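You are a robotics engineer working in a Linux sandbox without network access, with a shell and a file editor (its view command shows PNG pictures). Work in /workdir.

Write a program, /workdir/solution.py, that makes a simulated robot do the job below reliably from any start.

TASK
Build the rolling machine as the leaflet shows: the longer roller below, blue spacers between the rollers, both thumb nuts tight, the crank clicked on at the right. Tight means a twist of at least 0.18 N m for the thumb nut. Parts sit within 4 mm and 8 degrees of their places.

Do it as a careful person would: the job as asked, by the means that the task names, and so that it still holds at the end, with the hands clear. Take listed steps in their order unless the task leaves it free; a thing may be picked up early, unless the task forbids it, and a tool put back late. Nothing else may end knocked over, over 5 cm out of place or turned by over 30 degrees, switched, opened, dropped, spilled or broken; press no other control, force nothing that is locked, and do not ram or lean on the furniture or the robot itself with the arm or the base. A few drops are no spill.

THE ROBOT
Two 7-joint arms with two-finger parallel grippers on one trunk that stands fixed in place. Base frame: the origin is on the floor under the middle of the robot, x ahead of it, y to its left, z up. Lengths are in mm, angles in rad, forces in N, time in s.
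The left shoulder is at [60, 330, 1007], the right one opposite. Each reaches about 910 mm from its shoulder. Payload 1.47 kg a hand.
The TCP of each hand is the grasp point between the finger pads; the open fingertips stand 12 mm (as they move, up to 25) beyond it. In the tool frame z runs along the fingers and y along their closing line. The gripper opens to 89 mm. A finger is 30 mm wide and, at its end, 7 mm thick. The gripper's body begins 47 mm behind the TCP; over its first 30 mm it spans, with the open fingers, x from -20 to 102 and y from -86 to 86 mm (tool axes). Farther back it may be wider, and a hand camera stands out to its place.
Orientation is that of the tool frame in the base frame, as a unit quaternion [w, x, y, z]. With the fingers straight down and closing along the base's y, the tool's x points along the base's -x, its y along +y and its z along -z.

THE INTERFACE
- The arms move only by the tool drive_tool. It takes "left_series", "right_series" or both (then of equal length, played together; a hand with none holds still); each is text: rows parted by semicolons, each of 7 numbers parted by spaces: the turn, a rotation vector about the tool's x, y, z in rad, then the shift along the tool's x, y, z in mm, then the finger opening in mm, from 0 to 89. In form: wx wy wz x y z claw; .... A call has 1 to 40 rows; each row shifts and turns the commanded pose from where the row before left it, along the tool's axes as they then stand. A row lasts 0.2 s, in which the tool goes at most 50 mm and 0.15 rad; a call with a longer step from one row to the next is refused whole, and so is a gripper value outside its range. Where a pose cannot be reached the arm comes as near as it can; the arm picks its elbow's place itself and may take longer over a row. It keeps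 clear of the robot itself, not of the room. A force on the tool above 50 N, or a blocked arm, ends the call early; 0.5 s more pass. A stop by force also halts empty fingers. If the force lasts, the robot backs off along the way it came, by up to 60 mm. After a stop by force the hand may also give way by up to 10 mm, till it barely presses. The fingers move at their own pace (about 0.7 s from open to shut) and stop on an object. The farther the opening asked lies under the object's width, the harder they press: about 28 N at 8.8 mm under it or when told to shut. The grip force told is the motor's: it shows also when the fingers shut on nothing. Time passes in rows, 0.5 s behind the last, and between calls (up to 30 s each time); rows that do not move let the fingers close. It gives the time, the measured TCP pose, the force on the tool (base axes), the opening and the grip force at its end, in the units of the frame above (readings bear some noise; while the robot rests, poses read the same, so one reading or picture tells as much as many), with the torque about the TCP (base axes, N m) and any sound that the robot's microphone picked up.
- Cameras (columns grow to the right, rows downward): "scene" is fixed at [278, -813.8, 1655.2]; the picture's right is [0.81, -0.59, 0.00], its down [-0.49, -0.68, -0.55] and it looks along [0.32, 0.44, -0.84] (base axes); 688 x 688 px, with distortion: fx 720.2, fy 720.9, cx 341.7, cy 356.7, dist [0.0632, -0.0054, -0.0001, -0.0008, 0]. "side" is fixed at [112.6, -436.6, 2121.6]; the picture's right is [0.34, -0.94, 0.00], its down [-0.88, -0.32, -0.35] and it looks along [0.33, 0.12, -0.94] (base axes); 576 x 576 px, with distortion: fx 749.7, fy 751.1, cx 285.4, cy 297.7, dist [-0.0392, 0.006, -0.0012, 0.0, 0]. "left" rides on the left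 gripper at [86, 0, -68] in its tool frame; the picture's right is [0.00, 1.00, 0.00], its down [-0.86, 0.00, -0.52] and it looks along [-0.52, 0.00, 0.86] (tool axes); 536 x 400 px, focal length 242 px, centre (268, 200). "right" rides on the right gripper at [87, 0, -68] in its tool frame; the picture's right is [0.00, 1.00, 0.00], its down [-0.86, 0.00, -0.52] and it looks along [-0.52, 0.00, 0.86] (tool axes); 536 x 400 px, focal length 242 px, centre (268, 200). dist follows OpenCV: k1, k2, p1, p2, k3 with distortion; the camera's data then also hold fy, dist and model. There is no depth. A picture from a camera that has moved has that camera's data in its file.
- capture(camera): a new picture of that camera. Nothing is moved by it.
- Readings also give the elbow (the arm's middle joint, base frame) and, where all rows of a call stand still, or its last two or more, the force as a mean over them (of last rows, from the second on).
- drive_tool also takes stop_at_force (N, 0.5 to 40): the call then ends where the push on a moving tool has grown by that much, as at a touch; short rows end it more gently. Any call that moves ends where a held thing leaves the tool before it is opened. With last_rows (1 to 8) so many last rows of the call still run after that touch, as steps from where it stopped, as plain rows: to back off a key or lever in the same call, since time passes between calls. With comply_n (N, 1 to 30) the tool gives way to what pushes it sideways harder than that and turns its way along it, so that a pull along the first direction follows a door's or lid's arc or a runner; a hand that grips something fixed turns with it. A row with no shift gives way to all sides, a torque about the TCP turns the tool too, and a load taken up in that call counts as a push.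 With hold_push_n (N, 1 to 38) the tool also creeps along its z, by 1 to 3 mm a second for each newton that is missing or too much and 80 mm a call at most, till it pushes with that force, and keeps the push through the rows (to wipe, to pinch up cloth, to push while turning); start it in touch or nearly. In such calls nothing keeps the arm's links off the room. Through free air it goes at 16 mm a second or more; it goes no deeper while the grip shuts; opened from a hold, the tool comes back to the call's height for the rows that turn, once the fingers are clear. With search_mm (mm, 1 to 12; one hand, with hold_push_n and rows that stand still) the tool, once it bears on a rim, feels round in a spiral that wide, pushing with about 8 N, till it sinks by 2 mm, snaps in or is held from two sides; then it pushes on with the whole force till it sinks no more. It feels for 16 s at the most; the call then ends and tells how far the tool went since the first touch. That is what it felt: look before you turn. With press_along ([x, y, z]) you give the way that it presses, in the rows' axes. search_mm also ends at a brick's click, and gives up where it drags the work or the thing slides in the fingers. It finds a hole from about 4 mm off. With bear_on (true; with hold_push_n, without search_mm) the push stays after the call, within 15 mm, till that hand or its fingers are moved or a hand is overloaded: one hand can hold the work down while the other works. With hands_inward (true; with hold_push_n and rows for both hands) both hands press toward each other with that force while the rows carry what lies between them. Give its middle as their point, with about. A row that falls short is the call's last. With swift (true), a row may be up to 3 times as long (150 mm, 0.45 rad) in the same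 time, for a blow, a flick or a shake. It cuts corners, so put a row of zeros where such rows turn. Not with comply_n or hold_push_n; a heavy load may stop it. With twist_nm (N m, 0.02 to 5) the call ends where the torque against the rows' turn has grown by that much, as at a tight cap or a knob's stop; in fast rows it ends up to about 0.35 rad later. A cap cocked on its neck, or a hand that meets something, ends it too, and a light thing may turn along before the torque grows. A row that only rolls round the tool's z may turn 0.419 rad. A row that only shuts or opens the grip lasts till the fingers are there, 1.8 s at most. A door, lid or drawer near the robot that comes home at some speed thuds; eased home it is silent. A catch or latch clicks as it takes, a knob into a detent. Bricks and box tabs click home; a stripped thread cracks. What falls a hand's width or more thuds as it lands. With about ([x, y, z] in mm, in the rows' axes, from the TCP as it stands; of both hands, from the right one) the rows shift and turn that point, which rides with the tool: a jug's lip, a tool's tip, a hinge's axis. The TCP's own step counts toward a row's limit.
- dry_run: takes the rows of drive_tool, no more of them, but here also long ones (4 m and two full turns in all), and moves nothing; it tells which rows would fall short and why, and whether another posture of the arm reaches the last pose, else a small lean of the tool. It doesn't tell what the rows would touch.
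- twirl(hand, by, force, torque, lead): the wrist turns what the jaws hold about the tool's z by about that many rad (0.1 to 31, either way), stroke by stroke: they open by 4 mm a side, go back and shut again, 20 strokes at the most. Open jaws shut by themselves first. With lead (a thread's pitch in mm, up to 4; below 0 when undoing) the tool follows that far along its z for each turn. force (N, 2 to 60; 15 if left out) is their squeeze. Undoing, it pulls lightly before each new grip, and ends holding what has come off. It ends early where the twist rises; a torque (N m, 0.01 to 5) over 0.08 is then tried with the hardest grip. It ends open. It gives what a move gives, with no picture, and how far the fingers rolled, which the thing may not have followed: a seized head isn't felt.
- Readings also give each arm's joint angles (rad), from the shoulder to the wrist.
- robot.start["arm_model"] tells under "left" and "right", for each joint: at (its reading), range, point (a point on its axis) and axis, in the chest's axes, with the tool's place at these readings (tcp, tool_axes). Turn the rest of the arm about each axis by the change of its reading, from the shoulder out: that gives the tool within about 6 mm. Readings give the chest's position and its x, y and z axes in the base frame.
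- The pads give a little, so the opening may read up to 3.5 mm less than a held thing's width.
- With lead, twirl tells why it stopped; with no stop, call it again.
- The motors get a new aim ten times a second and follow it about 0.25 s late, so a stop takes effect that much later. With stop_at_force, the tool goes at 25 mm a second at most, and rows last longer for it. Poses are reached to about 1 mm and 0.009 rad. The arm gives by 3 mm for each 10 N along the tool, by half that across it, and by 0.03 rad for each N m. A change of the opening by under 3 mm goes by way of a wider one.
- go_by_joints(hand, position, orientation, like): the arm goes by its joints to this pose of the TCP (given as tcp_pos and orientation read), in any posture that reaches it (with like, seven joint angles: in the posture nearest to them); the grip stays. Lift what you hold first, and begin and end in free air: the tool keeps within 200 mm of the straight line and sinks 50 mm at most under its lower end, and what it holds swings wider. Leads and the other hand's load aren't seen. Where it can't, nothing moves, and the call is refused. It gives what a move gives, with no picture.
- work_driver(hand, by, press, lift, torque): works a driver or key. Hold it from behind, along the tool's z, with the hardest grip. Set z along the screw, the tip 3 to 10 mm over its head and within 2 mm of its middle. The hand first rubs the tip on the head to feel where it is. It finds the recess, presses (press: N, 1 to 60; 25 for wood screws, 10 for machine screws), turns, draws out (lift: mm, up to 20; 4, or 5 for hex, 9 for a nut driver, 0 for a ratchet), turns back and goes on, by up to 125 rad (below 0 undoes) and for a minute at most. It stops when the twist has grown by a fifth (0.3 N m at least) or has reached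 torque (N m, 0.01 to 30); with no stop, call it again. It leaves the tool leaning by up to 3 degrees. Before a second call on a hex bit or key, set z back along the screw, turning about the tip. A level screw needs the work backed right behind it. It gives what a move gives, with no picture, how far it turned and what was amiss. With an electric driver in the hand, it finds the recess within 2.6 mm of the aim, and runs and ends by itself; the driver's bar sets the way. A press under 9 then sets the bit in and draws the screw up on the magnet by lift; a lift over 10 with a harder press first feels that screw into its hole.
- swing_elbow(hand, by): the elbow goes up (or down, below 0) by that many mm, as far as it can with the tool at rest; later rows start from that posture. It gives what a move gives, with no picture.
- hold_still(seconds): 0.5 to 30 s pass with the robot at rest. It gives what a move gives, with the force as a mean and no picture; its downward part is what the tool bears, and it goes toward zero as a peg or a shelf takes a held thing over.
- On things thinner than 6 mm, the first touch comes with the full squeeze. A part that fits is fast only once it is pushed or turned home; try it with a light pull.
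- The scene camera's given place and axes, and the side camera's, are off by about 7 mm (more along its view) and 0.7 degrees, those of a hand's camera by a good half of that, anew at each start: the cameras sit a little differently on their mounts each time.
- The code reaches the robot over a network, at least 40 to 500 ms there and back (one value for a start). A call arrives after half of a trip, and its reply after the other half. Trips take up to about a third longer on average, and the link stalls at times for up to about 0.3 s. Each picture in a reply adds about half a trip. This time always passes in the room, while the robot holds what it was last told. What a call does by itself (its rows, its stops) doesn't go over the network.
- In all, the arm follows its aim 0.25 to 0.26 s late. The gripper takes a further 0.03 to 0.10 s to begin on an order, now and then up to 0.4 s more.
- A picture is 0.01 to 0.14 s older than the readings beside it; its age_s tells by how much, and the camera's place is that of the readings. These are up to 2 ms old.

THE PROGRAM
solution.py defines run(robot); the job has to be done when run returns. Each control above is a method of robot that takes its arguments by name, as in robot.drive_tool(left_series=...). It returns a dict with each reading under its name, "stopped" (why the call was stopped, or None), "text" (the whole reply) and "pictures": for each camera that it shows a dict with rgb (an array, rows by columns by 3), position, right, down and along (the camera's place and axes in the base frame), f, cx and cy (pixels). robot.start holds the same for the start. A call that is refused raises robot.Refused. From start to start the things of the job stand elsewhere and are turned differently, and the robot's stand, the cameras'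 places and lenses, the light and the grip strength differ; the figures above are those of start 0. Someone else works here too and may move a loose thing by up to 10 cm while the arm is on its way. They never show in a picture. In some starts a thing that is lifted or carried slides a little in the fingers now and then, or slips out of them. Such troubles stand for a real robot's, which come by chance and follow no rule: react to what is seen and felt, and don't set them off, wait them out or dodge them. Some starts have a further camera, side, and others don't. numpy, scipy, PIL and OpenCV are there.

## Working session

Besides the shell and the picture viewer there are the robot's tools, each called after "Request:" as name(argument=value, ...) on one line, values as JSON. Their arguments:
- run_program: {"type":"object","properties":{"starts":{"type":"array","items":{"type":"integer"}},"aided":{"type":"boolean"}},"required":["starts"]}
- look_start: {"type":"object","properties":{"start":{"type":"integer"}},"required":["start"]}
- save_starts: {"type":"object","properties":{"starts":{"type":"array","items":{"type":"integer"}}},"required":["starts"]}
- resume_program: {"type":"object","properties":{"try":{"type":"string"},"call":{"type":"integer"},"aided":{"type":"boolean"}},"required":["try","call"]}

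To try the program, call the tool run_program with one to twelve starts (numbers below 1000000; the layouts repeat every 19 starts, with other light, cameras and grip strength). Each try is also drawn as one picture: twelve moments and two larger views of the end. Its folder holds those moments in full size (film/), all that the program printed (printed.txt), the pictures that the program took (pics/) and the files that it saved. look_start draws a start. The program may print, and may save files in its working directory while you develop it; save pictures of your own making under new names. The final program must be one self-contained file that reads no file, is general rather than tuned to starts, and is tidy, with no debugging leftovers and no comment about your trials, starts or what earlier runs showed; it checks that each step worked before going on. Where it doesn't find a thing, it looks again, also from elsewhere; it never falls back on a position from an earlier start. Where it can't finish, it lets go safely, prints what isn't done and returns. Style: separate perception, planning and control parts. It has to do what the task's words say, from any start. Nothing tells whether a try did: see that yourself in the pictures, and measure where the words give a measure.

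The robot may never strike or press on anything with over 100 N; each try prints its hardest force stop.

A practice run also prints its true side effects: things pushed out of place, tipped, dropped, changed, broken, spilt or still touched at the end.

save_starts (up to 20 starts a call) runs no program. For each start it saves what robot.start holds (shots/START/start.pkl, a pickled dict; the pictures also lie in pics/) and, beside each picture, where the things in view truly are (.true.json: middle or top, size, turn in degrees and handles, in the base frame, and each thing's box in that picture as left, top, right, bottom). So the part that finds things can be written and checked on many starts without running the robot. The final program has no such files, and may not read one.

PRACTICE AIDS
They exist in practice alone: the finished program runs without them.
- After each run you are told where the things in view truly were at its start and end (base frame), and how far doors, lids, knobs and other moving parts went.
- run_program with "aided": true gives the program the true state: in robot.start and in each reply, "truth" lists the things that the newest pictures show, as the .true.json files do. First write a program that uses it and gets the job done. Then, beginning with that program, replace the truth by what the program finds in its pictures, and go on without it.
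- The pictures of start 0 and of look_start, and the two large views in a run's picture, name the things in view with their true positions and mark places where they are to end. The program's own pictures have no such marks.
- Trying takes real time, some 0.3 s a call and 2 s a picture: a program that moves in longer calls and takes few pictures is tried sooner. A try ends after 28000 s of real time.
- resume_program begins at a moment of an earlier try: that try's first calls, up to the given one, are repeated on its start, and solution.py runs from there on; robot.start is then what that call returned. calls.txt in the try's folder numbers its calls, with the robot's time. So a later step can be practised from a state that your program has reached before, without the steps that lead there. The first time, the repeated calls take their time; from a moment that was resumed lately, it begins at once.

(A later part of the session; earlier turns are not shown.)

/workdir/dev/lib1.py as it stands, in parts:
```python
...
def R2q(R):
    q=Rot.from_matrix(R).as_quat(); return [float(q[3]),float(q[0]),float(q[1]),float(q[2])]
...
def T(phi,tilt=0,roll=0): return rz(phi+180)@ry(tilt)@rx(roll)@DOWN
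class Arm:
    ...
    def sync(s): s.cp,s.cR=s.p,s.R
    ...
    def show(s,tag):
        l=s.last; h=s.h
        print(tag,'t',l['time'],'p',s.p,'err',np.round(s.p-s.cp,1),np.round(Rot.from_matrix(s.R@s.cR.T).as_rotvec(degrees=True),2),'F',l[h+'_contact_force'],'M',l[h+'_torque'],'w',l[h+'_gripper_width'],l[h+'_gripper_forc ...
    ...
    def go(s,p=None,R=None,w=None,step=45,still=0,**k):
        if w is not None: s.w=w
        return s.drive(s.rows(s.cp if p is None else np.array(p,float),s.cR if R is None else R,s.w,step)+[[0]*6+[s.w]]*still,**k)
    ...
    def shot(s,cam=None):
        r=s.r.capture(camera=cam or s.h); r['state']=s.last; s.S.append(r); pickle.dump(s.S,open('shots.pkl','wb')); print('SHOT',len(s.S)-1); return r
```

View /workdir/pics/a.png

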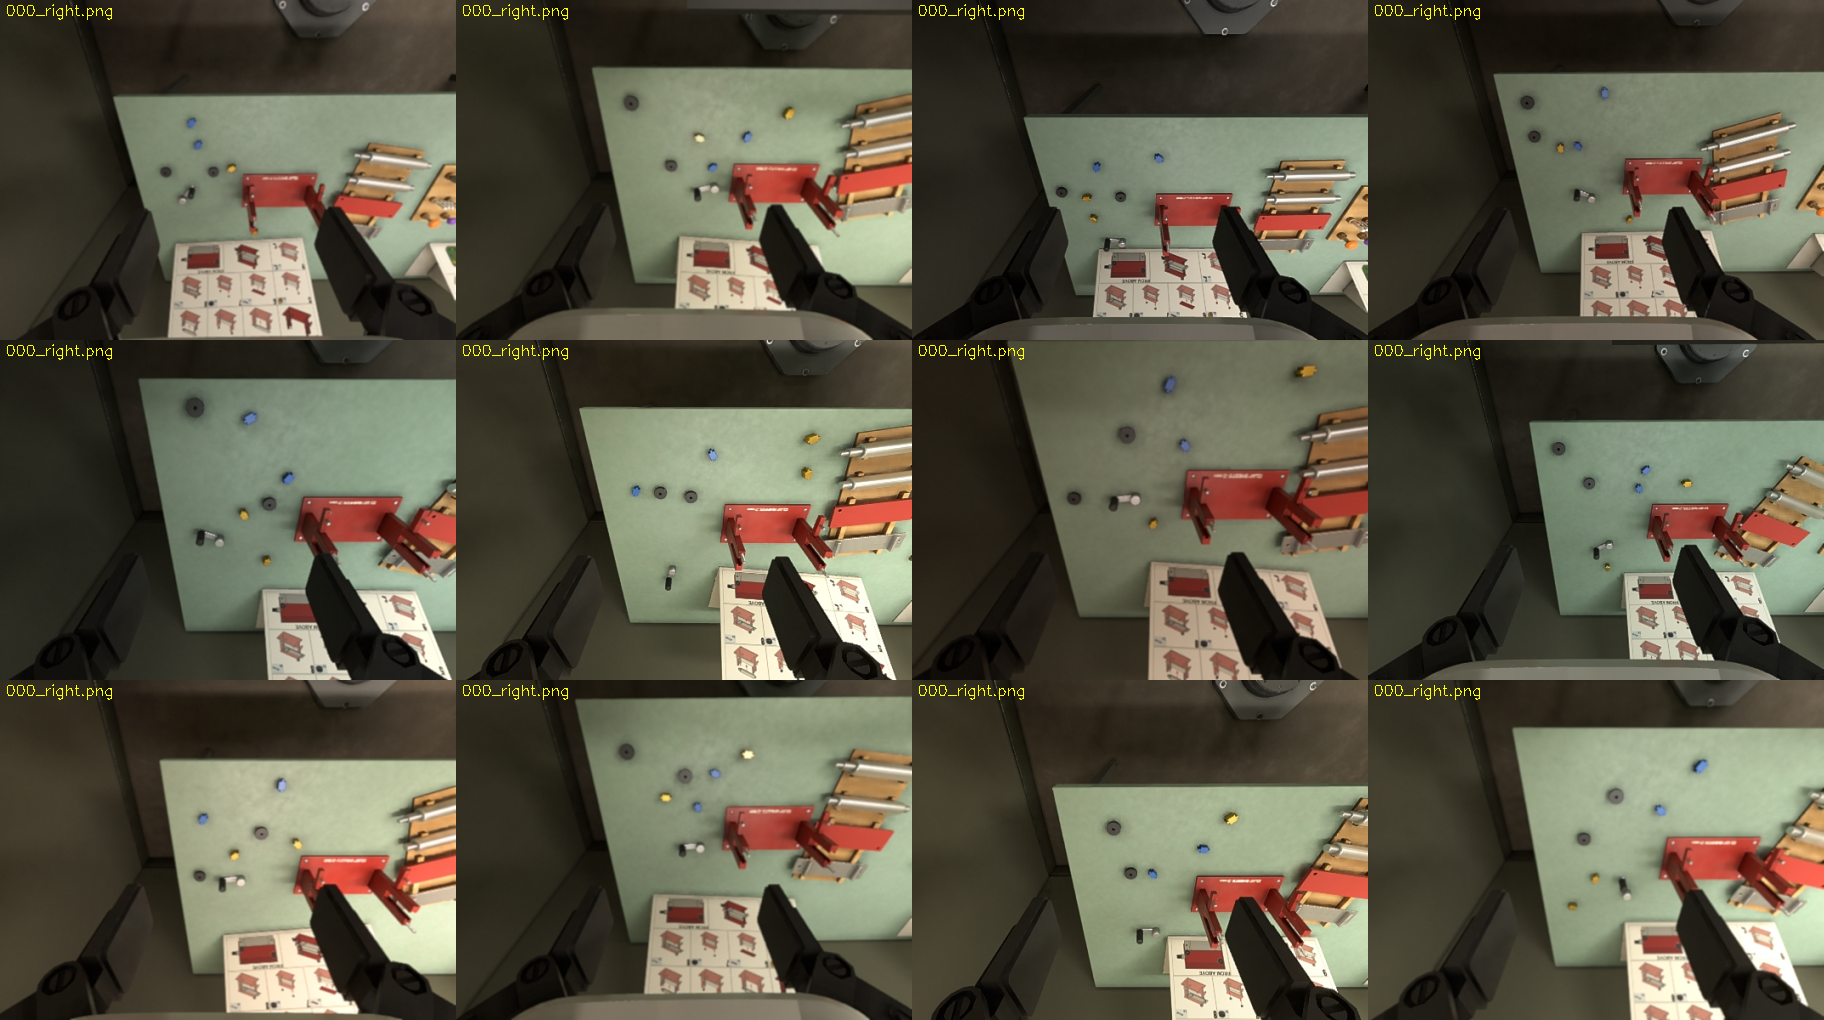

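```bash
cd /workdir; cat > dev/e4.py <<'E'
def run(robot):
    A=Arm(robot,'right'); L=Arm(robot,'left')
    L.go([330,300,1120])
    def eye(c,R):
        A.go(np.array(c)-R@[87,0,-68],R,still=1); A.shot(); print(A.last['right_joint angles'])
    R=T(0,30)
    A.last=robot.go_by_joints(hand='right',position=[500,-430,1030],orientation=R2q(R),like=[0,-.3,0,1.9,0,1.0,0]); A.show('joints'); print(A.last['right_joint angles']); A.sync()
    eye([540,-440,1120],R); eye([560,-120,1120],R)
    # crude frame place from truth of neighbours
    b=[t for t in A.S[-1]['truth'] if t['name']=='bridge plate'][0]['centre']
    F=np.array([b[0]-10,b[1]-215,740.])
    eye([b[0]-10,b[1],1020],T(0,25))
    for phi,tilt,d in ((90,10,(0,40,270)),(0,0,(60,0,260)),(0,30,(-30,0,260)),(-90,25,(0,-20,260)),(-90,-15,(0,-170,230)),(-150,-15,(-130,-70,230))):
        eye(F+d,T(phi,tilt))
    eye(F+[-100,-200,270],T(0,25))
E
cat dev/lib1.py dev/e4.py > solution.py
```

```text
(no output)
```

Request:
run_program(starts=[1,2,4,7,10,11,13,15,16,17], aided=true)

```text
start 1: the program ran to its end; ended at 42 s after 22 calls; force stops 0; side effects: none; picture: runs/005_start1/film.png
truly, at the start (base frame, mm): drive roller middle [503.0, -32.0, 762.0], turned 171.0 degrees; plain roller middle [573.0, -34.0, 762.0], turned 171.0 degrees; bridge plate middle [651.0, -47.0, 764.0], turned -99.0 degrees; feed plate middle [745.0, -62.0, 768.0], turned -99.0 degrees; gap spacer middle [462.0, -512.0, 747.0], turned -121.0 degrees; pressure block middle [526.0, -431.0, 749.0], turned 23.0 degrees; gap spacer middle [407.0, -522.0, 747.0], turned -120.0 degrees; pressure block middle [765.0, -356.0, 749.0], turned -143.0 degrees; crank middle [614.0, -555.0, 761.0], turned 139.0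 degrees; thumb nut middle [539.0, -478.0, 747.0], turned -73.0 degrees; thumb nut middle [538.0, -602.0, 747.0], turned -175.0 degrees; roof spot middle [410.0, 155.0, 746.0], turned -90.0 degrees; chimney middle [555.0, 148.0, 771.0], turned -90.0 degrees; roof spot middle [470.0, 155.0, 746.0], turned -90.0 degrees; parts rack middle [634.0, -44.0, 750.0], turned -99.0 degrees; window panel middle [565.0, 179.0, 767.0], turned -90.0 degrees
truly, at the end (base frame, mm): drive roller middle [503.0, -32.0, 762.0], turned 171.0 degrees; plain roller middle [573.0, -34.0, 762.0], turned 171.0 degrees; bridge plate middle [651.0, -47.0, 764.0], turned -99.0 degrees; feed plate middle [745.0, -62.0, 768.0], turned -99.0 degrees; gap spacer middle [462.0, -512.0, 747.0], turned -121.0 degrees; pressure block middle [526.0, -431.0, 749.0], turned 23.0 degrees; gap spacer middle [407.0, -522.0, 747.0], turned -120.0 degrees; pressure block middle [765.0, -356.0, 749.0], turned -143.0 degrees; crank middle [614.0, -555.0, 761.0], turned 139.0 degrees; thumb nut middle [539.0, -478.0, 747.0], turned -73.0 degrees; thumb nut middle [538.0, -602.0, 747.0], turned -175.0 degrees; roof spot middle [410.0, 275.0, 746.0], turned -90.0 degrees; roof spot middle [410.0, 215.0, 746.0], turned -90.0 degrees; roof spot middle [470.0, 275.0, 746.0], turned -90.0 degrees; roof spot middle [470.0, 215.0, 746.0], turned -90.0 degrees; roof spot middle [410.0, 155.0, 746.0], turned -90.0 degrees
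drive8 t 3.2 p [ 331.6  300.5 1120.2] err [1.6 0.5 0.2] [0. 0. 0.] F [0.3, 1.0, 0.1] M [-0.03, 0.02, -0.03] w 88.9 0.2  
joints t 7.5 p [ 500.  -429.8 1029.8] err [ 158.8    7.  -108.1] [  46.45   -0.18 -173.9 ] F [-0.4, 0.3, -0.1] M [0.0, 0.0, 0.0] w 88.9 0.1  
[-0.386, -0.433, 0.113, 2.468, 0.312, 0.618, -0.482]
drive2 t 8.9 p [ 498.9 -440.1 1018.1] err [ 0.2 -0.1  0.5] [-0.11 -0.02 -0.03] F [-0.7, 0.2, 0.0] M [0.0, 0.01, 0.0] w 88.9 0.0  
SHOT 0
[-0.38, -0.414, 0.091, 2.487, 0.326, 0.585, -0.517]
drive9 t 12.1 p [ 517.8 -120.1 1019.2] err [-0.9 -0.1  1.6] [-0.   -0.02  0.  ] F [0.3, -0.4, 0.1] M [-0.01, 0.02, 0.01] w 88.9 0.1  
SHOT 1
[-0.466, -0.356, 0.908, 2.302, 0.082, 0.59, 0.421]
drive5 t 14.7 p [590.6 -47.5 923.5] err [-0.3 -0.5  1.9] [-0.   -0.07  0.  ] F [-0.5, -0.5, -0.5] M [-0.01, 0.01, -0.01] w 88.9 0.1  
SHOT 2
[-0.367, 0.459, 1.021, 1.929, -0.941, 0.775, 1.168]
drive13 t 18.9 p [ 640.2 -296.   928.8] err [-0.8 -0.1  0.9] [ 0.22  0.01 -0.08] F [0.9, -0.1, -1.1] M [0.0, 0.01, 0.0] w 88.9 0.1  
SHOT 3
[-0.944, 0.935, 1.386, 1.585, -0.77, 1.325, -1.075]
drive13 t 22.9 p [ 614.4 -261.8  933.5] err [0.4 0.2 1.5] [-0.   -0.23 -0.11] F [0.2, 0.2, 0.0] M [-0.01, 0.03, -0.02] w 88.9 0.1  
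SHOT 4
[-0.78, 0.602, 1.138, 1.7, -0.579, 1.22, 0.501]
drive5 t 25.3 p [ 568.6 -263.   898.6] err [-1.1 -1.   1. ] [ 0.06 -0.27 -0.22] F [0.7, -0.3, 0.7] M [0.04, 0.0, 0.0] w 88.9 0.0  
SHOT 5
[-1.335, 0.127, 1.412, 2.431, -0.754, 0.215, 0.747]
drive13 t 29.6 p [ 640.7 -232.1  902.1] err [-0.3 -0.2  0.5] [0.33 0.02 0.08] F [-0.3, 0.9, 0.6] M [-0.04, 0.0, -0.04] w 88.9 0.0  
SHOT 6
[-0.202, 0.686, 0.742, 1.449, -0.834, 1.454, 2.26]
drive6 t 32.2 p [ 641.4 -331.3  928.1] err [ 0.4 -0.9  1.3] [ 0.12 -0.17  0.06] F [-0.4, -0.4, 0.3] M [0.03, 0.0, 0.05] w 88.9 0.1  
SHOT 7
[-0.881, 0.663, 1.031, 1.607, -0.323, 1.157, 1.737]
drive9 t 35.4 p [ 599.1 -281.6  928.1] err [ 0.1 -0.4  1.3] [ 0.52 -0.1   0.12] F [-0.3, 0.8, 0.8] M [0.0, 0.03, -0.01] w 88.9 0.1  
SHOT 8
[-0.901, 0.22, 0.991, 2.084, -0.094, 0.7, 2.74]
drive20 t 40.8 p [ 490.5 -462.4  911.5] err [-0.4 -0.4 -0.1] [0.06 0.04 0.25] F [0.0, -0.9, -0.3] M [-0.01, 0.01, -0.01] w 88.9 0.1  
SHOT 9
[-0.777, -0.22, 0.473, 2.566, 0.592, 0.412, -0.799]

start 2: the program ran to its end; ended at 34 s after 22 calls; force stops 0; side effects: none; picture: runs/005_start2/film.png
truly, at the start (base frame, mm): drive roller middle [329.0, -52.0, 762.0], turned -167.0 degrees; plain roller middle [395.0, -27.0, 762.0], turned -167.0 degrees; bridge plate middle [472.0, -10.0, 764.0], turned -77.0 degrees; feed plate middle [565.0, 12.0, 768.0], turned -77.0 degrees; gap spacer middle [382.0, -332.0, 747.0], turned -106.0 degrees; pressure block middle [330.0, -258.0, 749.0], turned 68.0 degrees; gap spacer middle [457.0, -400.0, 747.0], turned 37.0 degrees; pressure block middle [383.0, -433.0, 749.0], turned -23.0 degrees; crank middle [521.0, -412.0, 761.0], turned -73.0 degrees; thumb nut middle [313.0, -571.0, 747.0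], turned 119.0 degrees; thumb nut middle [454.0, -496.0, 747.0], turned -94.0 degrees; parts rack middle [455.0, -14.0, 750.0], turned -77.0 degrees; chimney middle [455.0, 198.0, 771.0], turned -90.0 degrees; roof spot middle [370.0, 205.0, 746.0], turned -90.0 degrees; window panel middle [465.0, 229.0, 767.0], turned -90.0 degrees; roof spot middle [310.0, 205.0, 746.0], turned -90.0 degrees
truly, at the end (base frame, mm): drive roller middle [329.0, -52.0, 762.0], turned -167.0 degrees; plain roller middle [395.0, -27.0, 762.0], turned -167.0 degrees; bridge plate middle [472.0, -10.0, 764.0], turned -77.0 degrees; feed plate middle [565.0, 12.0, 768.0], turned -77.0 degrees; gap spacer middle [382.0, -332.0, 747.0], turned -106.0 degrees; pressure block middle [330.0, -258.0, 749.0], turned 68.0 degrees; gap spacer middle [457.0, -400.0, 747.0], turned 37.0 degrees; pressure block middle [383.0, -433.0, 749.0], turned -23.0 degrees; crank middle [521.0, -412.0, 761.0], turned -73.0 degrees; thumb nut middle [313.0, -571.0, 747.0], turned 119.0 degrees; thumb nut middle [454.0, -496.0, 747.0], turned -94.0 degrees; door panel middle [465.0, 329.0, 776.0], turned -90.0 degrees; roof spot middle [310.0, 325.0, 746.0], turned -90.0 degrees; roof spot middle [310.0, 265.0, 746.0], turned -90.0 degrees; roof spot middle [370.0, 325.0, 746.0], turned -90.0 degrees; roof spot middle [370.0, 265.0, 746.0], turned -90.0 degrees
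drive8 t 3.0 p [ 330.7  301.7 1120.2] err [0.7 1.7 0.2] [0. 0. 0.] F [0.2, -0.4, 0.1] M [-0.01, -0.01, -0.01] w 88.4 0.0  
joints t 7.0 p [ 500.  -430.3 1029.8] err [194.4  33.7 -56.2] [  46.45   -0.18 -173.9 ] F [0.0, 0.5, -0.1] M [0.02, 0.02, 0.05] w 89.1 0.0  
[-0.367, -0.433, 0.096, 2.47, 0.3, 0.616, -0.471]
drive2 t 8.0 p [ 498.8 -439.9 1017.6] err [ 0.1  0.1 -0. ] [-0.08 -0.02 -0.14] F [-0.6, 0.2, 0.2] M [0.0, -0.01, 0.0] w 89.1 0.0  
SHOT 0
[-0.363, -0.412, 0.073, 2.489, 0.314, 0.581, -0.508]
drive9 t 10.6 p [ 518.6 -120.  1017.6] err [-0.1  0.  -0. ] [-0.11  0.09 -0.03] F [-0.9, -0.6, -0.1] M [0.05, 0.03, 0.05] w 89.1 0.0  
SHOT 1
[-0.466, -0.347, 0.909, 2.302, 0.068, 0.586, 0.433]
drive6 t 12.6 p [410.   -8.1 922.1] err [-1.9  1.9  0.5] [ 0.14 -0.29 -0.09] F [-0.5, 0.2, -0.5] M [0.01, -0.03, 0.03] w 89.1 0.0  
SHOT 2
[-0.506, -0.387, 1.326, 2.407, 0.091, 0.532, 0.789]
drive13 t 16.0 p [ 462.1 -259.8  928.7] err [ 0.1 -0.9  0.8] [0.15 0.08 0.01] F [-0.6, 0.6, 0.4] M [0.04, 0.0, 0.01] w 89.1 0.0  
SHOT 3
[0.005, -0.168, 0.082, 2.347, 0.234, 0.962, -1.618]
drive13 t 19.4 p [ 435.4 -224.4  933.3] err [0.4 0.6 1.3] [ 0.23 -0.23  0.23] F [0.7, 0.0, 0.2] M [0.0, -0.03, 0.02] w 89.1 0.1  
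SHOT 4
[-0.115, -0.246, 0.37, 2.384, 0.108, 0.986, 0.183]
drive5 t 21.2 p [ 391.2 -224.6  898. ] err [0.5 0.4 0.4] [0.3  0.09 0.2 ] F [-0.2, 0.4, 0.0] M [0.0, -0.01, 0.01] w 89.1 0.2  
SHOT 5
[0.003, -0.663, 0.503, 3.0, 0.269, 0.272, 0.241]
drive13 t 24.6 p [ 462.2 -194.2  901.9] err [0.2 0.7 0.3] [0.25 0.1  0.06] F [0.0, 0.4, 0.1] M [0.01, 0.0, -0.02] w 89.1 0.0  
SHOT 6
[-1.262, -0.661, 1.613, 2.15, 0.278, 1.129, 1.74]
drive6 t 26.7 p [ 461.4 -292.7  927.2] err [-0.6  0.7  0.4] [ 0.29 -0.17  0.06] F [-1.0, 0.5, 0.4] M [-0.01, 0.01, -0.01] w 89.1 0.0  
SHOT 7
[-1.025, -0.284, 0.934, 2.335, 0.565, 1.08, 1.159]
drive9 t 29.3 p [ 421.4 -244.   927.7] err [1.4 0.2 0.9] [-0.09 -0.14  0.27] F [0.0, 0.2, 0.4] M [-0.01, 0.02, 0.01] w 89.1 0.1  
SHOT 8
[-0.883, -0.84, 0.977, 2.602, 0.963, 1.056, 2.1]
drive20 t 34.2 p [ 311.9 -424.2  911.1] err [ 0.   0.8 -0.5] [-0.02 -0.07  0.11] F [-0.2, -0.1, -0.2] M [0.02, -0.01, 0.0] w 89.1 0.1  
SHOT 9
[-0.48, -1.108, 0.002, 3.119, 0.291, 0.757, -0.656]

start 4: the program ran to its end; ended at 34 s after 22 calls; force stops 0; side effects: none; picture: runs/005_start4/film.png
truly, at the start (base frame, mm): drive roller middle [533.0, 8.0, 762.0], turned -179.0 degrees; plain roller middle [603.0, 19.0, 762.0], turned -179.0 degrees; bridge plate middle [682.0, 21.0, 764.0], turned -89.0 degrees; feed plate middle [777.0, 23.0, 768.0], turned -89.0 degrees; gap spacer middle [493.0, -349.0, 747.0], turned -40.0 degrees; pressure block middle [682.0, -521.0, 749.0], turned 132.0 degrees; gap spacer middle [517.0, -495.0, 747.0], turned -107.0 degrees; pressure block middle [608.0, -530.0, 749.0], turned 0.0 degrees; crank middle [780.0, -467.0, 761.0], turned -97.0 degrees; thumb nut middle [591.0, -592.0, 747.0], turned -77.0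 degrees; thumb nut middle [607.0, -443.0, 747.0], turned -97.0 degrees; chimney middle [605.0, 198.0, 771.0], turned -90.0 degrees; roof spot middle [460.0, 205.0, 746.0], turned -90.0 degrees; parts rack middle [664.0, 21.0, 750.0], turned -89.0 degrees; roof spot middle [520.0, 205.0, 746.0], turned -90.0 degrees; window panel middle [615.0, 229.0, 767.0], turned -90.0 degrees
truly, at the end (base frame, mm): drive roller middle [533.0, 8.0, 762.0], turned -179.0 degrees; plain roller middle [603.0, 19.0, 762.0], turned -179.0 degrees; bridge plate middle [682.0, 21.0, 764.0], turned -89.0 degrees; feed plate middle [777.0, 23.0, 768.0], turned -89.0 degrees; gap spacer middle [493.0, -349.0, 747.0], turned -40.0 degrees; pressure block middle [682.0, -521.0, 749.0], turned 132.0 degrees; gap spacer middle [517.0, -495.0, 747.0], turned -107.0 degrees; pressure block middle [608.0, -530.0, 749.0], turned 0.0 degrees; crank middle [780.0, -467.0, 761.0], turned -97.0 degrees; thumb nut middle [591.0, -592.0, 747.0], turned -77.0 degrees; thumb nut middle [607.0, -443.0, 747.0], turned -97.0 degrees; roof spot middle [460.0, 325.0, 746.0], turned -90.0 degrees; roof spot middle [460.0, 265.0, 746.0], turned -90.0 degrees; leaflet middle [913.0, -311.0, 873.0], turned -90.0 degrees; roof spot middle [460.0, 205.0, 746.0], turned -90.0 degrees; roof spot middle [520.0, 325.0, 746.0], turned -90.0 degrees
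drive8 t 2.4 p [ 331.5  298.9 1120.2] err [ 1.5 -1.1  0.2] [-0.11 -0.11  0.  ] F [-0.9, 0.5, -0.2] M [0.0, -0.01, -0.02] w 88.8 0.1  
joints t 6.5 p [ 500.2 -429.8 1030. ] err [139.2 -36.1 -64.1] [-46.04  -0.18 173.89] F [0.0, -0.5, -0.3] M [0.0, 0.01, 0.02] w 88.8 0.2  
[-0.384, -0.431, 0.113, 2.464, 0.311, 0.623, -0.476]
drive2 t 7.5 p [ 498.4 -439.7 1017.6] err [-0.3  0.3 -0. ] [ 0.14 -0.38 -0.08] F [-0.2, -0.3, 0.0] M [0.01, 0.02, -0.01] w 88.8 0.0  
SHOT 0
[-0.375, -0.417, 0.084, 2.496, 0.333, 0.574, -0.524]
drive9 t 10.0 p [ 517.7 -120.3 1015.8] err [-1.  -0.3 -1.8] [-0.   -0.38  0.  ] F [0.8, 0.6, -0.1] M [-0.01, 0.0, -0.01] w 88.8 0.1  
SHOT 1
[-0.471, -0.36, 0.915, 2.316, 0.084, 0.571, 0.422]
drive6 t 12.4 p [622.9  20.3 920.5] err [ 1.  -0.7 -1.1] [-0.14 -0.29  0.09] F [-0.2, -0.1, -0.3] M [0.0, 0.01, -0.01] w 88.8 0.0  
SHOT 2
[-0.096, 0.67, 0.929, 1.63, -1.037, 0.935, 1.216]
drive13 t 15.8 p [ 673.3 -228.9  928.2] err [ 1.3 -1.   0.3] [-0.18 -0.26  0.22] F [0.7, -0.4, 0.1] M [-0.02, -0.04, 0.01] w 88.8 0.1  
SHOT 3
[-0.693, 0.998, 1.328, 1.393, -0.819, 1.37, -1.002]
drive13 t 19.2 p [ 644.8 -195.   932. ] err [-0.2 -1.   0. ] [-0.   -0.57  0.  ] F [-0.1, 1.3, -0.4] M [-0.01, 0.02, 0.0] w 88.8 0.1  
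SHOT 4
[-0.515, 0.717, 1.047, 1.494, -0.639, 1.29, 0.599]
drive5 t 20.9 p [ 601.7 -194.3  897.8] err [ 1.  -0.3  0.2] [ 0.05 -0.38  0.25] F [-0.8, 0.1, -0.1] M [0.0, 0.05, 0.01] w 88.8 0.0  
SHOT 5
[-0.805, 0.312, 1.063, 2.218, -1.045, 0.408, 1.066]
drive13 t 24.3 p [ 671.9 -163.9  901.9] err [-0.1 -0.   0.3] [ 0.09 -0.38  0.17] F [-0.7, -0.8, 0.4] M [0.01, 0.03, -0.01] w 88.8 0.0  
SHOT 6
[0.058, 0.88, 0.654, 1.082, -0.852, 1.593, 2.253]
drive6 t 26.3 p [ 671.9 -262.8  927. ] err [-0.1 -0.4  0.2] [-0.3  -0.25  0.05] F [0.3, 0.1, -0.5] M [-0.01, -0.01, 0.03] w 88.8 0.0  
SHOT 7
[-0.668, 0.75, 0.988, 1.463, -0.384, 1.182, 1.866]
drive9 t 28.9 p [ 629.6 -213.1  927.6] err [-0.4  0.1  0.8] [ 0.06 -0.22  0.17] F [-0.1, 0.0, -0.2] M [0.0, 0.02, 0.01] w 88.8 0.0  
SHOT 8
[-0.618, 0.36, 0.867, 1.927, -0.276, 0.738, 2.979]
drive20 t 33.6 p [ 522.6 -394.9  910.3] err [ 0.7 -0.9 -1.3] [ 0.31 -0.41  0.19] F [0.3, 0.2, 0.5] M [0.01, 0.0, 0.05] w 88.8 0.0  
SHOT 9
[-0.813, -0.19, 0.695, 2.538, 0.52, 0.349, -0.559]

start 7: the program ran to its end; ended at 36 s after 22 calls; force stops 0; side effects: none; picture: runs/005_start7/film.png
truly, at the start (base frame, mm): drive roller middle [427.0, 15.0, 762.0], turned 164.0 degrees; plain roller middle [497.0, 5.0, 762.0], turned 164.0 degrees; bridge plate middle [573.0, -16.0, 764.0], turned -106.0 degrees; feed plate middle [664.0, -41.0, 768.0], turned -106.0 degrees; gap spacer middle [458.0, -388.0, 747.0], turned -127.0 degrees; pressure block middle [671.0, -408.0, 749.0], turned 71.0 degrees; gap spacer middle [354.0, -466.0, 747.0], turned 26.0 degrees; pressure block middle [538.0, -468.0, 749.0], turned 120.0 degrees; crank middle [600.0, -540.0, 761.0], turned -114.0 degrees; thumb nut middle [339.0, -554.0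, 747.0], turned -68.0 degrees; thumb nut middle [514.0, -418.0, 747.0], turned -114.0 degrees; parts rack middle [556.0, -11.0, 750.0], turned -106.0 degrees; chimney middle [505.0, 198.0, 771.0], turned -90.0 degrees
truly, at the end (base frame, mm): drive roller middle [427.0, 15.0, 762.0], turned 164.0 degrees; plain roller middle [497.0, 5.0, 762.0], turned 164.0 degrees; bridge plate middle [573.0, -16.0, 764.0], turned -106.0 degrees; feed plate middle [664.0, -41.0, 768.0], turned -106.0 degrees; gap spacer middle [458.0, -388.0, 747.0], turned -127.0 degrees; pressure block middle [671.0, -408.0, 749.0], turned 71.0 degrees; gap spacer middle [354.0, -466.0, 747.0], turned 26.0 degrees; pressure block middle [538.0, -468.0, 749.0], turned 120.0 degrees; crank middle [600.0, -540.0, 761.0], turned -114.0 degrees; thumb nut middle [339.0, -554.0, 747.0], turned -68.0 degrees; thumb nut middle [514.0, -418.0, 747.0], turned -114.0 degrees; roof spot middle [360.0, 325.0, 746.0], turned -90.0 degrees; roof spot middle [360.0, 265.0, 746.0], turned -90.0 degrees; roof spot middle [420.0, 325.0, 746.0], turned -90.0 degrees; roof spot middle [420.0, 265.0, 746.0], turned -90.0 degrees; roof spot middle [360.0, 205.0, 746.0], turned -90.0 degrees
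drive9 t 3.2 p [ 332.3  298.5 1121.6] err [ 2.3 -1.5  1.6] [0. 0. 0.] F [-0.7, 0.2, -0.2] M [0.02, 0.0, 0.02] w 88.7 0.0  
joints t 7.3 p [ 499.6 -430.3 1030.3] err [102.5  72.6 -14. ] [-46.22   0.18 173.73] F [-0.5, 0.0, 0.1] M [0.01, 0.01, -0.01] w 88.9 0.1  
[-0.374, -0.433, 0.103, 2.466, 0.3, 0.62, -0.468]
drive2 t 8.4 p [ 498.5 -439.2 1016.7] err [-0.2  0.8 -0.9] [ 0.19 -0.16  0.17] F [-0.3, -0.5, -0.4] M [0.0, -0.01, -0.02] w 88.9 0.1  
SHOT 0
[-0.361, -0.415, 0.072, 2.494, 0.328, 0.576, -0.522]
drive9 t 11.1 p [ 521.2 -122.2 1019.5] err [ 2.5 -2.2  1.9] [ 0.05 -0.16  0.25] F [0.7, -0.3, 0.1] M [0.0, -0.01, -0.02] w 88.9 0.1  
SHOT 1
[-0.461, -0.344, 0.895, 2.3, 0.068, 0.579, 0.421]
drive5 t 13.0 p [510.7 -14.7 925.6] err [-2.2  1.3  4. ] [ 0.04 -0.18  0.36] F [-0.7, 0.5, -0.5] M [-0.03, -0.03, 0.0] w 88.9 0.0  
SHOT 2
[-1.314, -0.283, 1.953, 2.171, -0.03, 0.517, 0.716]
drive13 t 16.6 p [ 562.5 -264.4  928.7] err [-0.5  0.5  0.8] [-0.1  -0.18  0.23] F [0.3, -0.5, -0.4] M [-0.01, -0.02, 0.01] w 88.9 0.0  
SHOT 3
[-2.082, -0.304, 2.054, 1.962, 0.503, 1.091, -1.831]
drive13 t 20.2 p [ 536.5 -231.1  933.6] err [ 0.5 -0.1  1.6] [ 0.23 -0.11  0.23] F [-0.6, -0.4, 0.3] M [0.0, 0.06, -0.03] w 88.9 0.0  
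SHOT 4
[-1.632, -0.499, 1.669, 2.007, 0.555, 1.143, -0.206]
drive5 t 22.2 p [ 492.5 -228.8  898.8] err [0.8 2.2 1.2] [ 0.44 -0.16  0.12] F [0.1, 0.1, 0.6] M [0.03, 0.03, 0.0] w 88.9 0.0  
SHOT 5
[-0.86, -0.496, 1.257, 2.63, 0.979, 0.293, -0.421]
drive13 t 25.7 p [ 562.5 -200.6  902.5] err [-0.5  0.3  0.9] [ 0.09 -0.03  0.25] F [0.8, -0.1, -0.1] M [0.04, 0.01, 0.0] w 88.9 0.1  
SHOT 6
[-1.662, -1.141, 1.607, 1.759, 0.723, 1.363, 1.388]
drive6 t 28.0 p [ 562.6 -298.2  929.2] err [-0.4  1.2  2.4] [ 0.03 -0.3   0.45] F [0.3, -0.3, 0.0] M [-0.01, 0.02, 0.06] w 88.9 0.0  
SHOT 7
[-1.977, -0.709, 1.641, 1.913, 0.97, 1.417, 0.929]
drive9 t 30.7 p [ 520.6 -249.8  926.8] err [-0.4  0.4 -0. ] [ 0.08 -0.46  0.52] F [-0.2, -0.5, -0.3] M [-0.01, -0.02, 0.02] w 88.9 0.0  
SHOT 8
[-1.466, -0.976, 1.316, 2.267, 1.213, 1.262, 1.937]
drive20 t 35.6 p [ 412.8 -431.4  910.1] err [-0.1 -0.4 -1.5] [ 0.15 -0.29  0.39] F [-0.1, -1.0, 0.1] M [0.01, 0.01, -0.02] w 88.9 0.1  
SHOT 9
[-1.068, -0.695, 0.777, 2.782, 1.049, 0.712, -1.096]

start 10: the program ran to its end; ended at 37 s after 22 calls; force stops 0; side effects: none; picture: runs/005_start10/film.png
truly, at the start (base frame, mm): drive roller middle [363.0, -144.0, 762.0], turned -172.0 degrees; plain roller middle [431.0, -124.0, 762.0], turned -172.0 degrees; bridge plate middle [509.0, -113.0, 764.0], turned -82.0 degrees; feed plate middle [603.0, -100.0, 768.0], turned -82.0 degrees; gap spacer middle [383.0, -487.0, 747.0], turned -63.0 degrees; pressure block middle [351.0, -300.0, 749.0], turned -158.0 degrees; gap spacer middle [465.0, -652.0, 747.0], turned -112.0 degrees; pressure block middle [422.0, -287.0, 749.0], turned -71.0 degrees; crank middle [734.0, -583.0, 761.0], turned -16.0 degrees; thumb nut middle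 [469.0, -597.0, 747.0], turned -87.0 degrees; thumb nut middle [479.0, -529.0, 747.0], turned -94.0 degrees; parts rack middle [492.0, -116.0, 750.0], turned -82.0 degrees; chimney middle [505.0, 98.0, 771.0], turned -90.0 degrees; roof spot middle [420.0, 105.0, 746.0], turned -90.0 degrees; window panel middle [515.0, 129.0, 767.0], turned -90.0 degrees; picket fence middle [585.0, 116.0, 772.0], turned -90.0 degrees
truly, at the end (base frame, mm): drive roller middle [363.0, -144.0, 762.0], turned -172.0 degrees; plain roller middle [431.0, -124.0, 762.0], turned -172.0 degrees; bridge plate middle [509.0, -113.0, 764.0], turned -82.0 degrees; feed plate middle [603.0, -100.0, 768.0], turned -82.0 degrees; gap spacer middle [383.0, -487.0, 747.0], turned -63.0 degrees; pressure block middle [351.0, -300.0, 749.0], turned -158.0 degrees; gap spacer middle [465.0, -652.0, 747.0], turned -112.0 degrees; pressure block middle [422.0, -287.0, 749.0], turned -71.0 degrees; crank middle [734.0, -583.0, 761.0], turned -16.0 degrees; thumb nut middle [469.0, -597.0, 747.0], turned -87.0 degrees; thumb nut middle [479.0, -529.0, 747.0], turned -94.0 degrees; roof spot middle [360.0, 225.0, 746.0], turned -90.0 degrees; roof spot middle [420.0, 225.0, 746.0], turned -90.0 degrees; door panel middle [515.0, 229.0, 776.0], turned -90.0 degrees; roof spot middle [360.0, 165.0, 746.0], turned -90.0 degrees; roof spot middle [420.0, 165.0, 746.0], turned -90.0 degrees
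drive10 t 3.5 p [ 330.7  298.9 1120.5] err [ 0.7 -1.1  0.5] [0. 0. 0.] F [-0.5, -0.2, 0.4] M [0.0, 0.0, 0.02] w 89.0 0.0  
joints t 7.6 p [ 500.1 -429.4 1030.4] err [150.3 114.1 -64.5] [  46.78   -0.   -173.81] F [1.3, 0.3, 0.9] M [0.02, 0.04, -0.01] w 88.8 0.1  
[-0.372, -0.433, 0.103, 2.47, 0.309, 0.614, -0.476]
drive2 t 8.8 p [ 497.5 -440.2 1017.6] err [-1.2 -0.2 -0. ] [ 0.11 -0.13  0.03] F [0.9, 0.6, 0.7] M [-0.01, -0.05, 0.0] w 88.8 0.1  
SHOT 0
[-0.368, -0.417, 0.077, 2.492, 0.323, 0.581, -0.517]
drive9 t 11.6 p [ 518.4 -120.5 1017.8] err [-0.3 -0.5  0.2] [ 0.03 -0.02 -0.11] F [0.0, 0.3, 0.0] M [-0.03, 0.03, 0.0] w 88.8 0.1  
SHOT 1
[-0.461, -0.349, 0.902, 2.306, 0.07, 0.583, 0.429]
drive4 t 13.5 p [ 448.5 -113.8  921.1] err [-0.4 -0.8 -0.5] [-0.2  -0.07 -0.16] F [0.3, 0.9, -0.6] M [0.0, 0.02, 0.0] w 88.8 0.0  
SHOT 2
[-0.363, -0.382, 0.955, 2.567, 0.136, 0.44, 0.504]
drive13 t 17.2 p [ 498.7 -363.2  928. ] err [-0.3 -1.3  0.1] [-0.1   0.18 -0.23] F [-0.6, -0.4, 1.0] M [0.03, -0.05, 0.0] w 88.8 0.1  
SHOT 3
[-0.106, -0.033, -0.047, 2.196, 0.199, 1.016, -1.829]
drive13 t 20.9 p [ 472.  -328.7  932.3] err [ 0.  -0.7  0.3] [ 0.    0.11 -0.23] F [0.2, 0.5, -0.1] M [0.01, 0.0, -0.01] w 88.8 0.1  
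SHOT 4
[-0.129, -0.15, 0.127, 2.307, 0.023, 0.986, -0.012]
drive5 t 23.0 p [ 427.  -329.2  897.4] err [-0.7 -1.2 -0.2] [ 0.03  0.09 -0.11] F [0.4, -0.4, 1.0] M [0.01, 0.01, 0.01] w 88.8 0.1  
SHOT 5
[-0.066, -0.522, 0.117, 2.967, 0.192, 0.176, -0.126]
drive13 t 26.6 p [ 498.2 -298.1  902.3] err [-0.8 -0.2  0.7] [ 0.09  0.06 -0.1 ] F [-0.9, -0.3, 0.5] M [0.0, 0.02, 0.0] w 88.8 0.1  
SHOT 6
[-1.477, -0.524, 1.628, 2.203, 0.112, 0.979, 1.649]
drive6 t 28.9 p [ 499.2 -397.   926.8] err [ 0.2 -0.6 -0. ] [ 0.11 -0.02  0.16] F [0.3, 0.7, -0.7] M [0.05, 0.02, 0.02] w 88.8 0.1  
SHOT 7
[-1.487, 0.031, 1.227, 2.152, 0.258, 1.063, 1.176]
drive9 t 31.9 p [ 456.5 -347.9  926.8] err [-0.5 -0.7 -0. ] [0.22 0.06 0.2 ] F [0.2, -0.3, 0.1] M [0.0, -0.01, 0.01] w 88.8 0.0  
SHOT 8
[-1.274, -0.698, 1.047, 2.496, 0.939, 1.059, 1.824]
drive20 t 37.0 p [ 348.9 -529.3  912.1] err [ 0.  -1.3  0.5] [-0.05 -0.07  0.22] F [-0.4, -0.5, 0.9] M [-0.01, 0.01, 0.01] w 88.8 0.1  
SHOT 9
[-0.82, -0.553, 0.115, 2.819, 0.614, 0.621, -1.178]

start 11: the program ran to its end; ended at 34 s after 22 calls; force stops 0; side effects: none; picture: runs/005_start11/film.png
truly, at the start (base frame, mm): drive roller middle [371.0, -117.0, 762.0], turned -171.0 degrees; plain roller middle [439.0, -97.0, 762.0], turned -171.0 degrees; bridge plate middle [517.0, -84.0, 764.0], turned -81.0 degrees; feed plate middle [611.0, -70.0, 768.0], turned -81.0 degrees; gap spacer middle [402.0, -410.0, 747.0], turned -54.0 degrees; pressure block middle [573.0, -463.0, 749.0], turned -115.0 degrees; gap spacer middle [307.0, -444.0, 747.0], turned -114.0 degrees; pressure block middle [291.0, -239.0, 749.0], turned -175.0 degrees; crank middle [512.0, -523.0, 761.0], turned -83.0 degrees; thumb nut middle [383.0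, -515.0, 747.0], turned -41.0 degrees; thumb nut middle [510.0, -630.0, 747.0], turned 153.0 degrees; parts rack middle [500.0, -87.0, 750.0], turned -81.0 degrees; chimney middle [455.0, 148.0, 771.0], turned -90.0 degrees; roof spot middle [370.0, 155.0, 746.0], turned -90.0 degrees; window panel middle [465.0, 179.0, 767.0], turned -90.0 degrees; roof spot middle [310.0, 155.0, 746.0], turned -90.0 degrees
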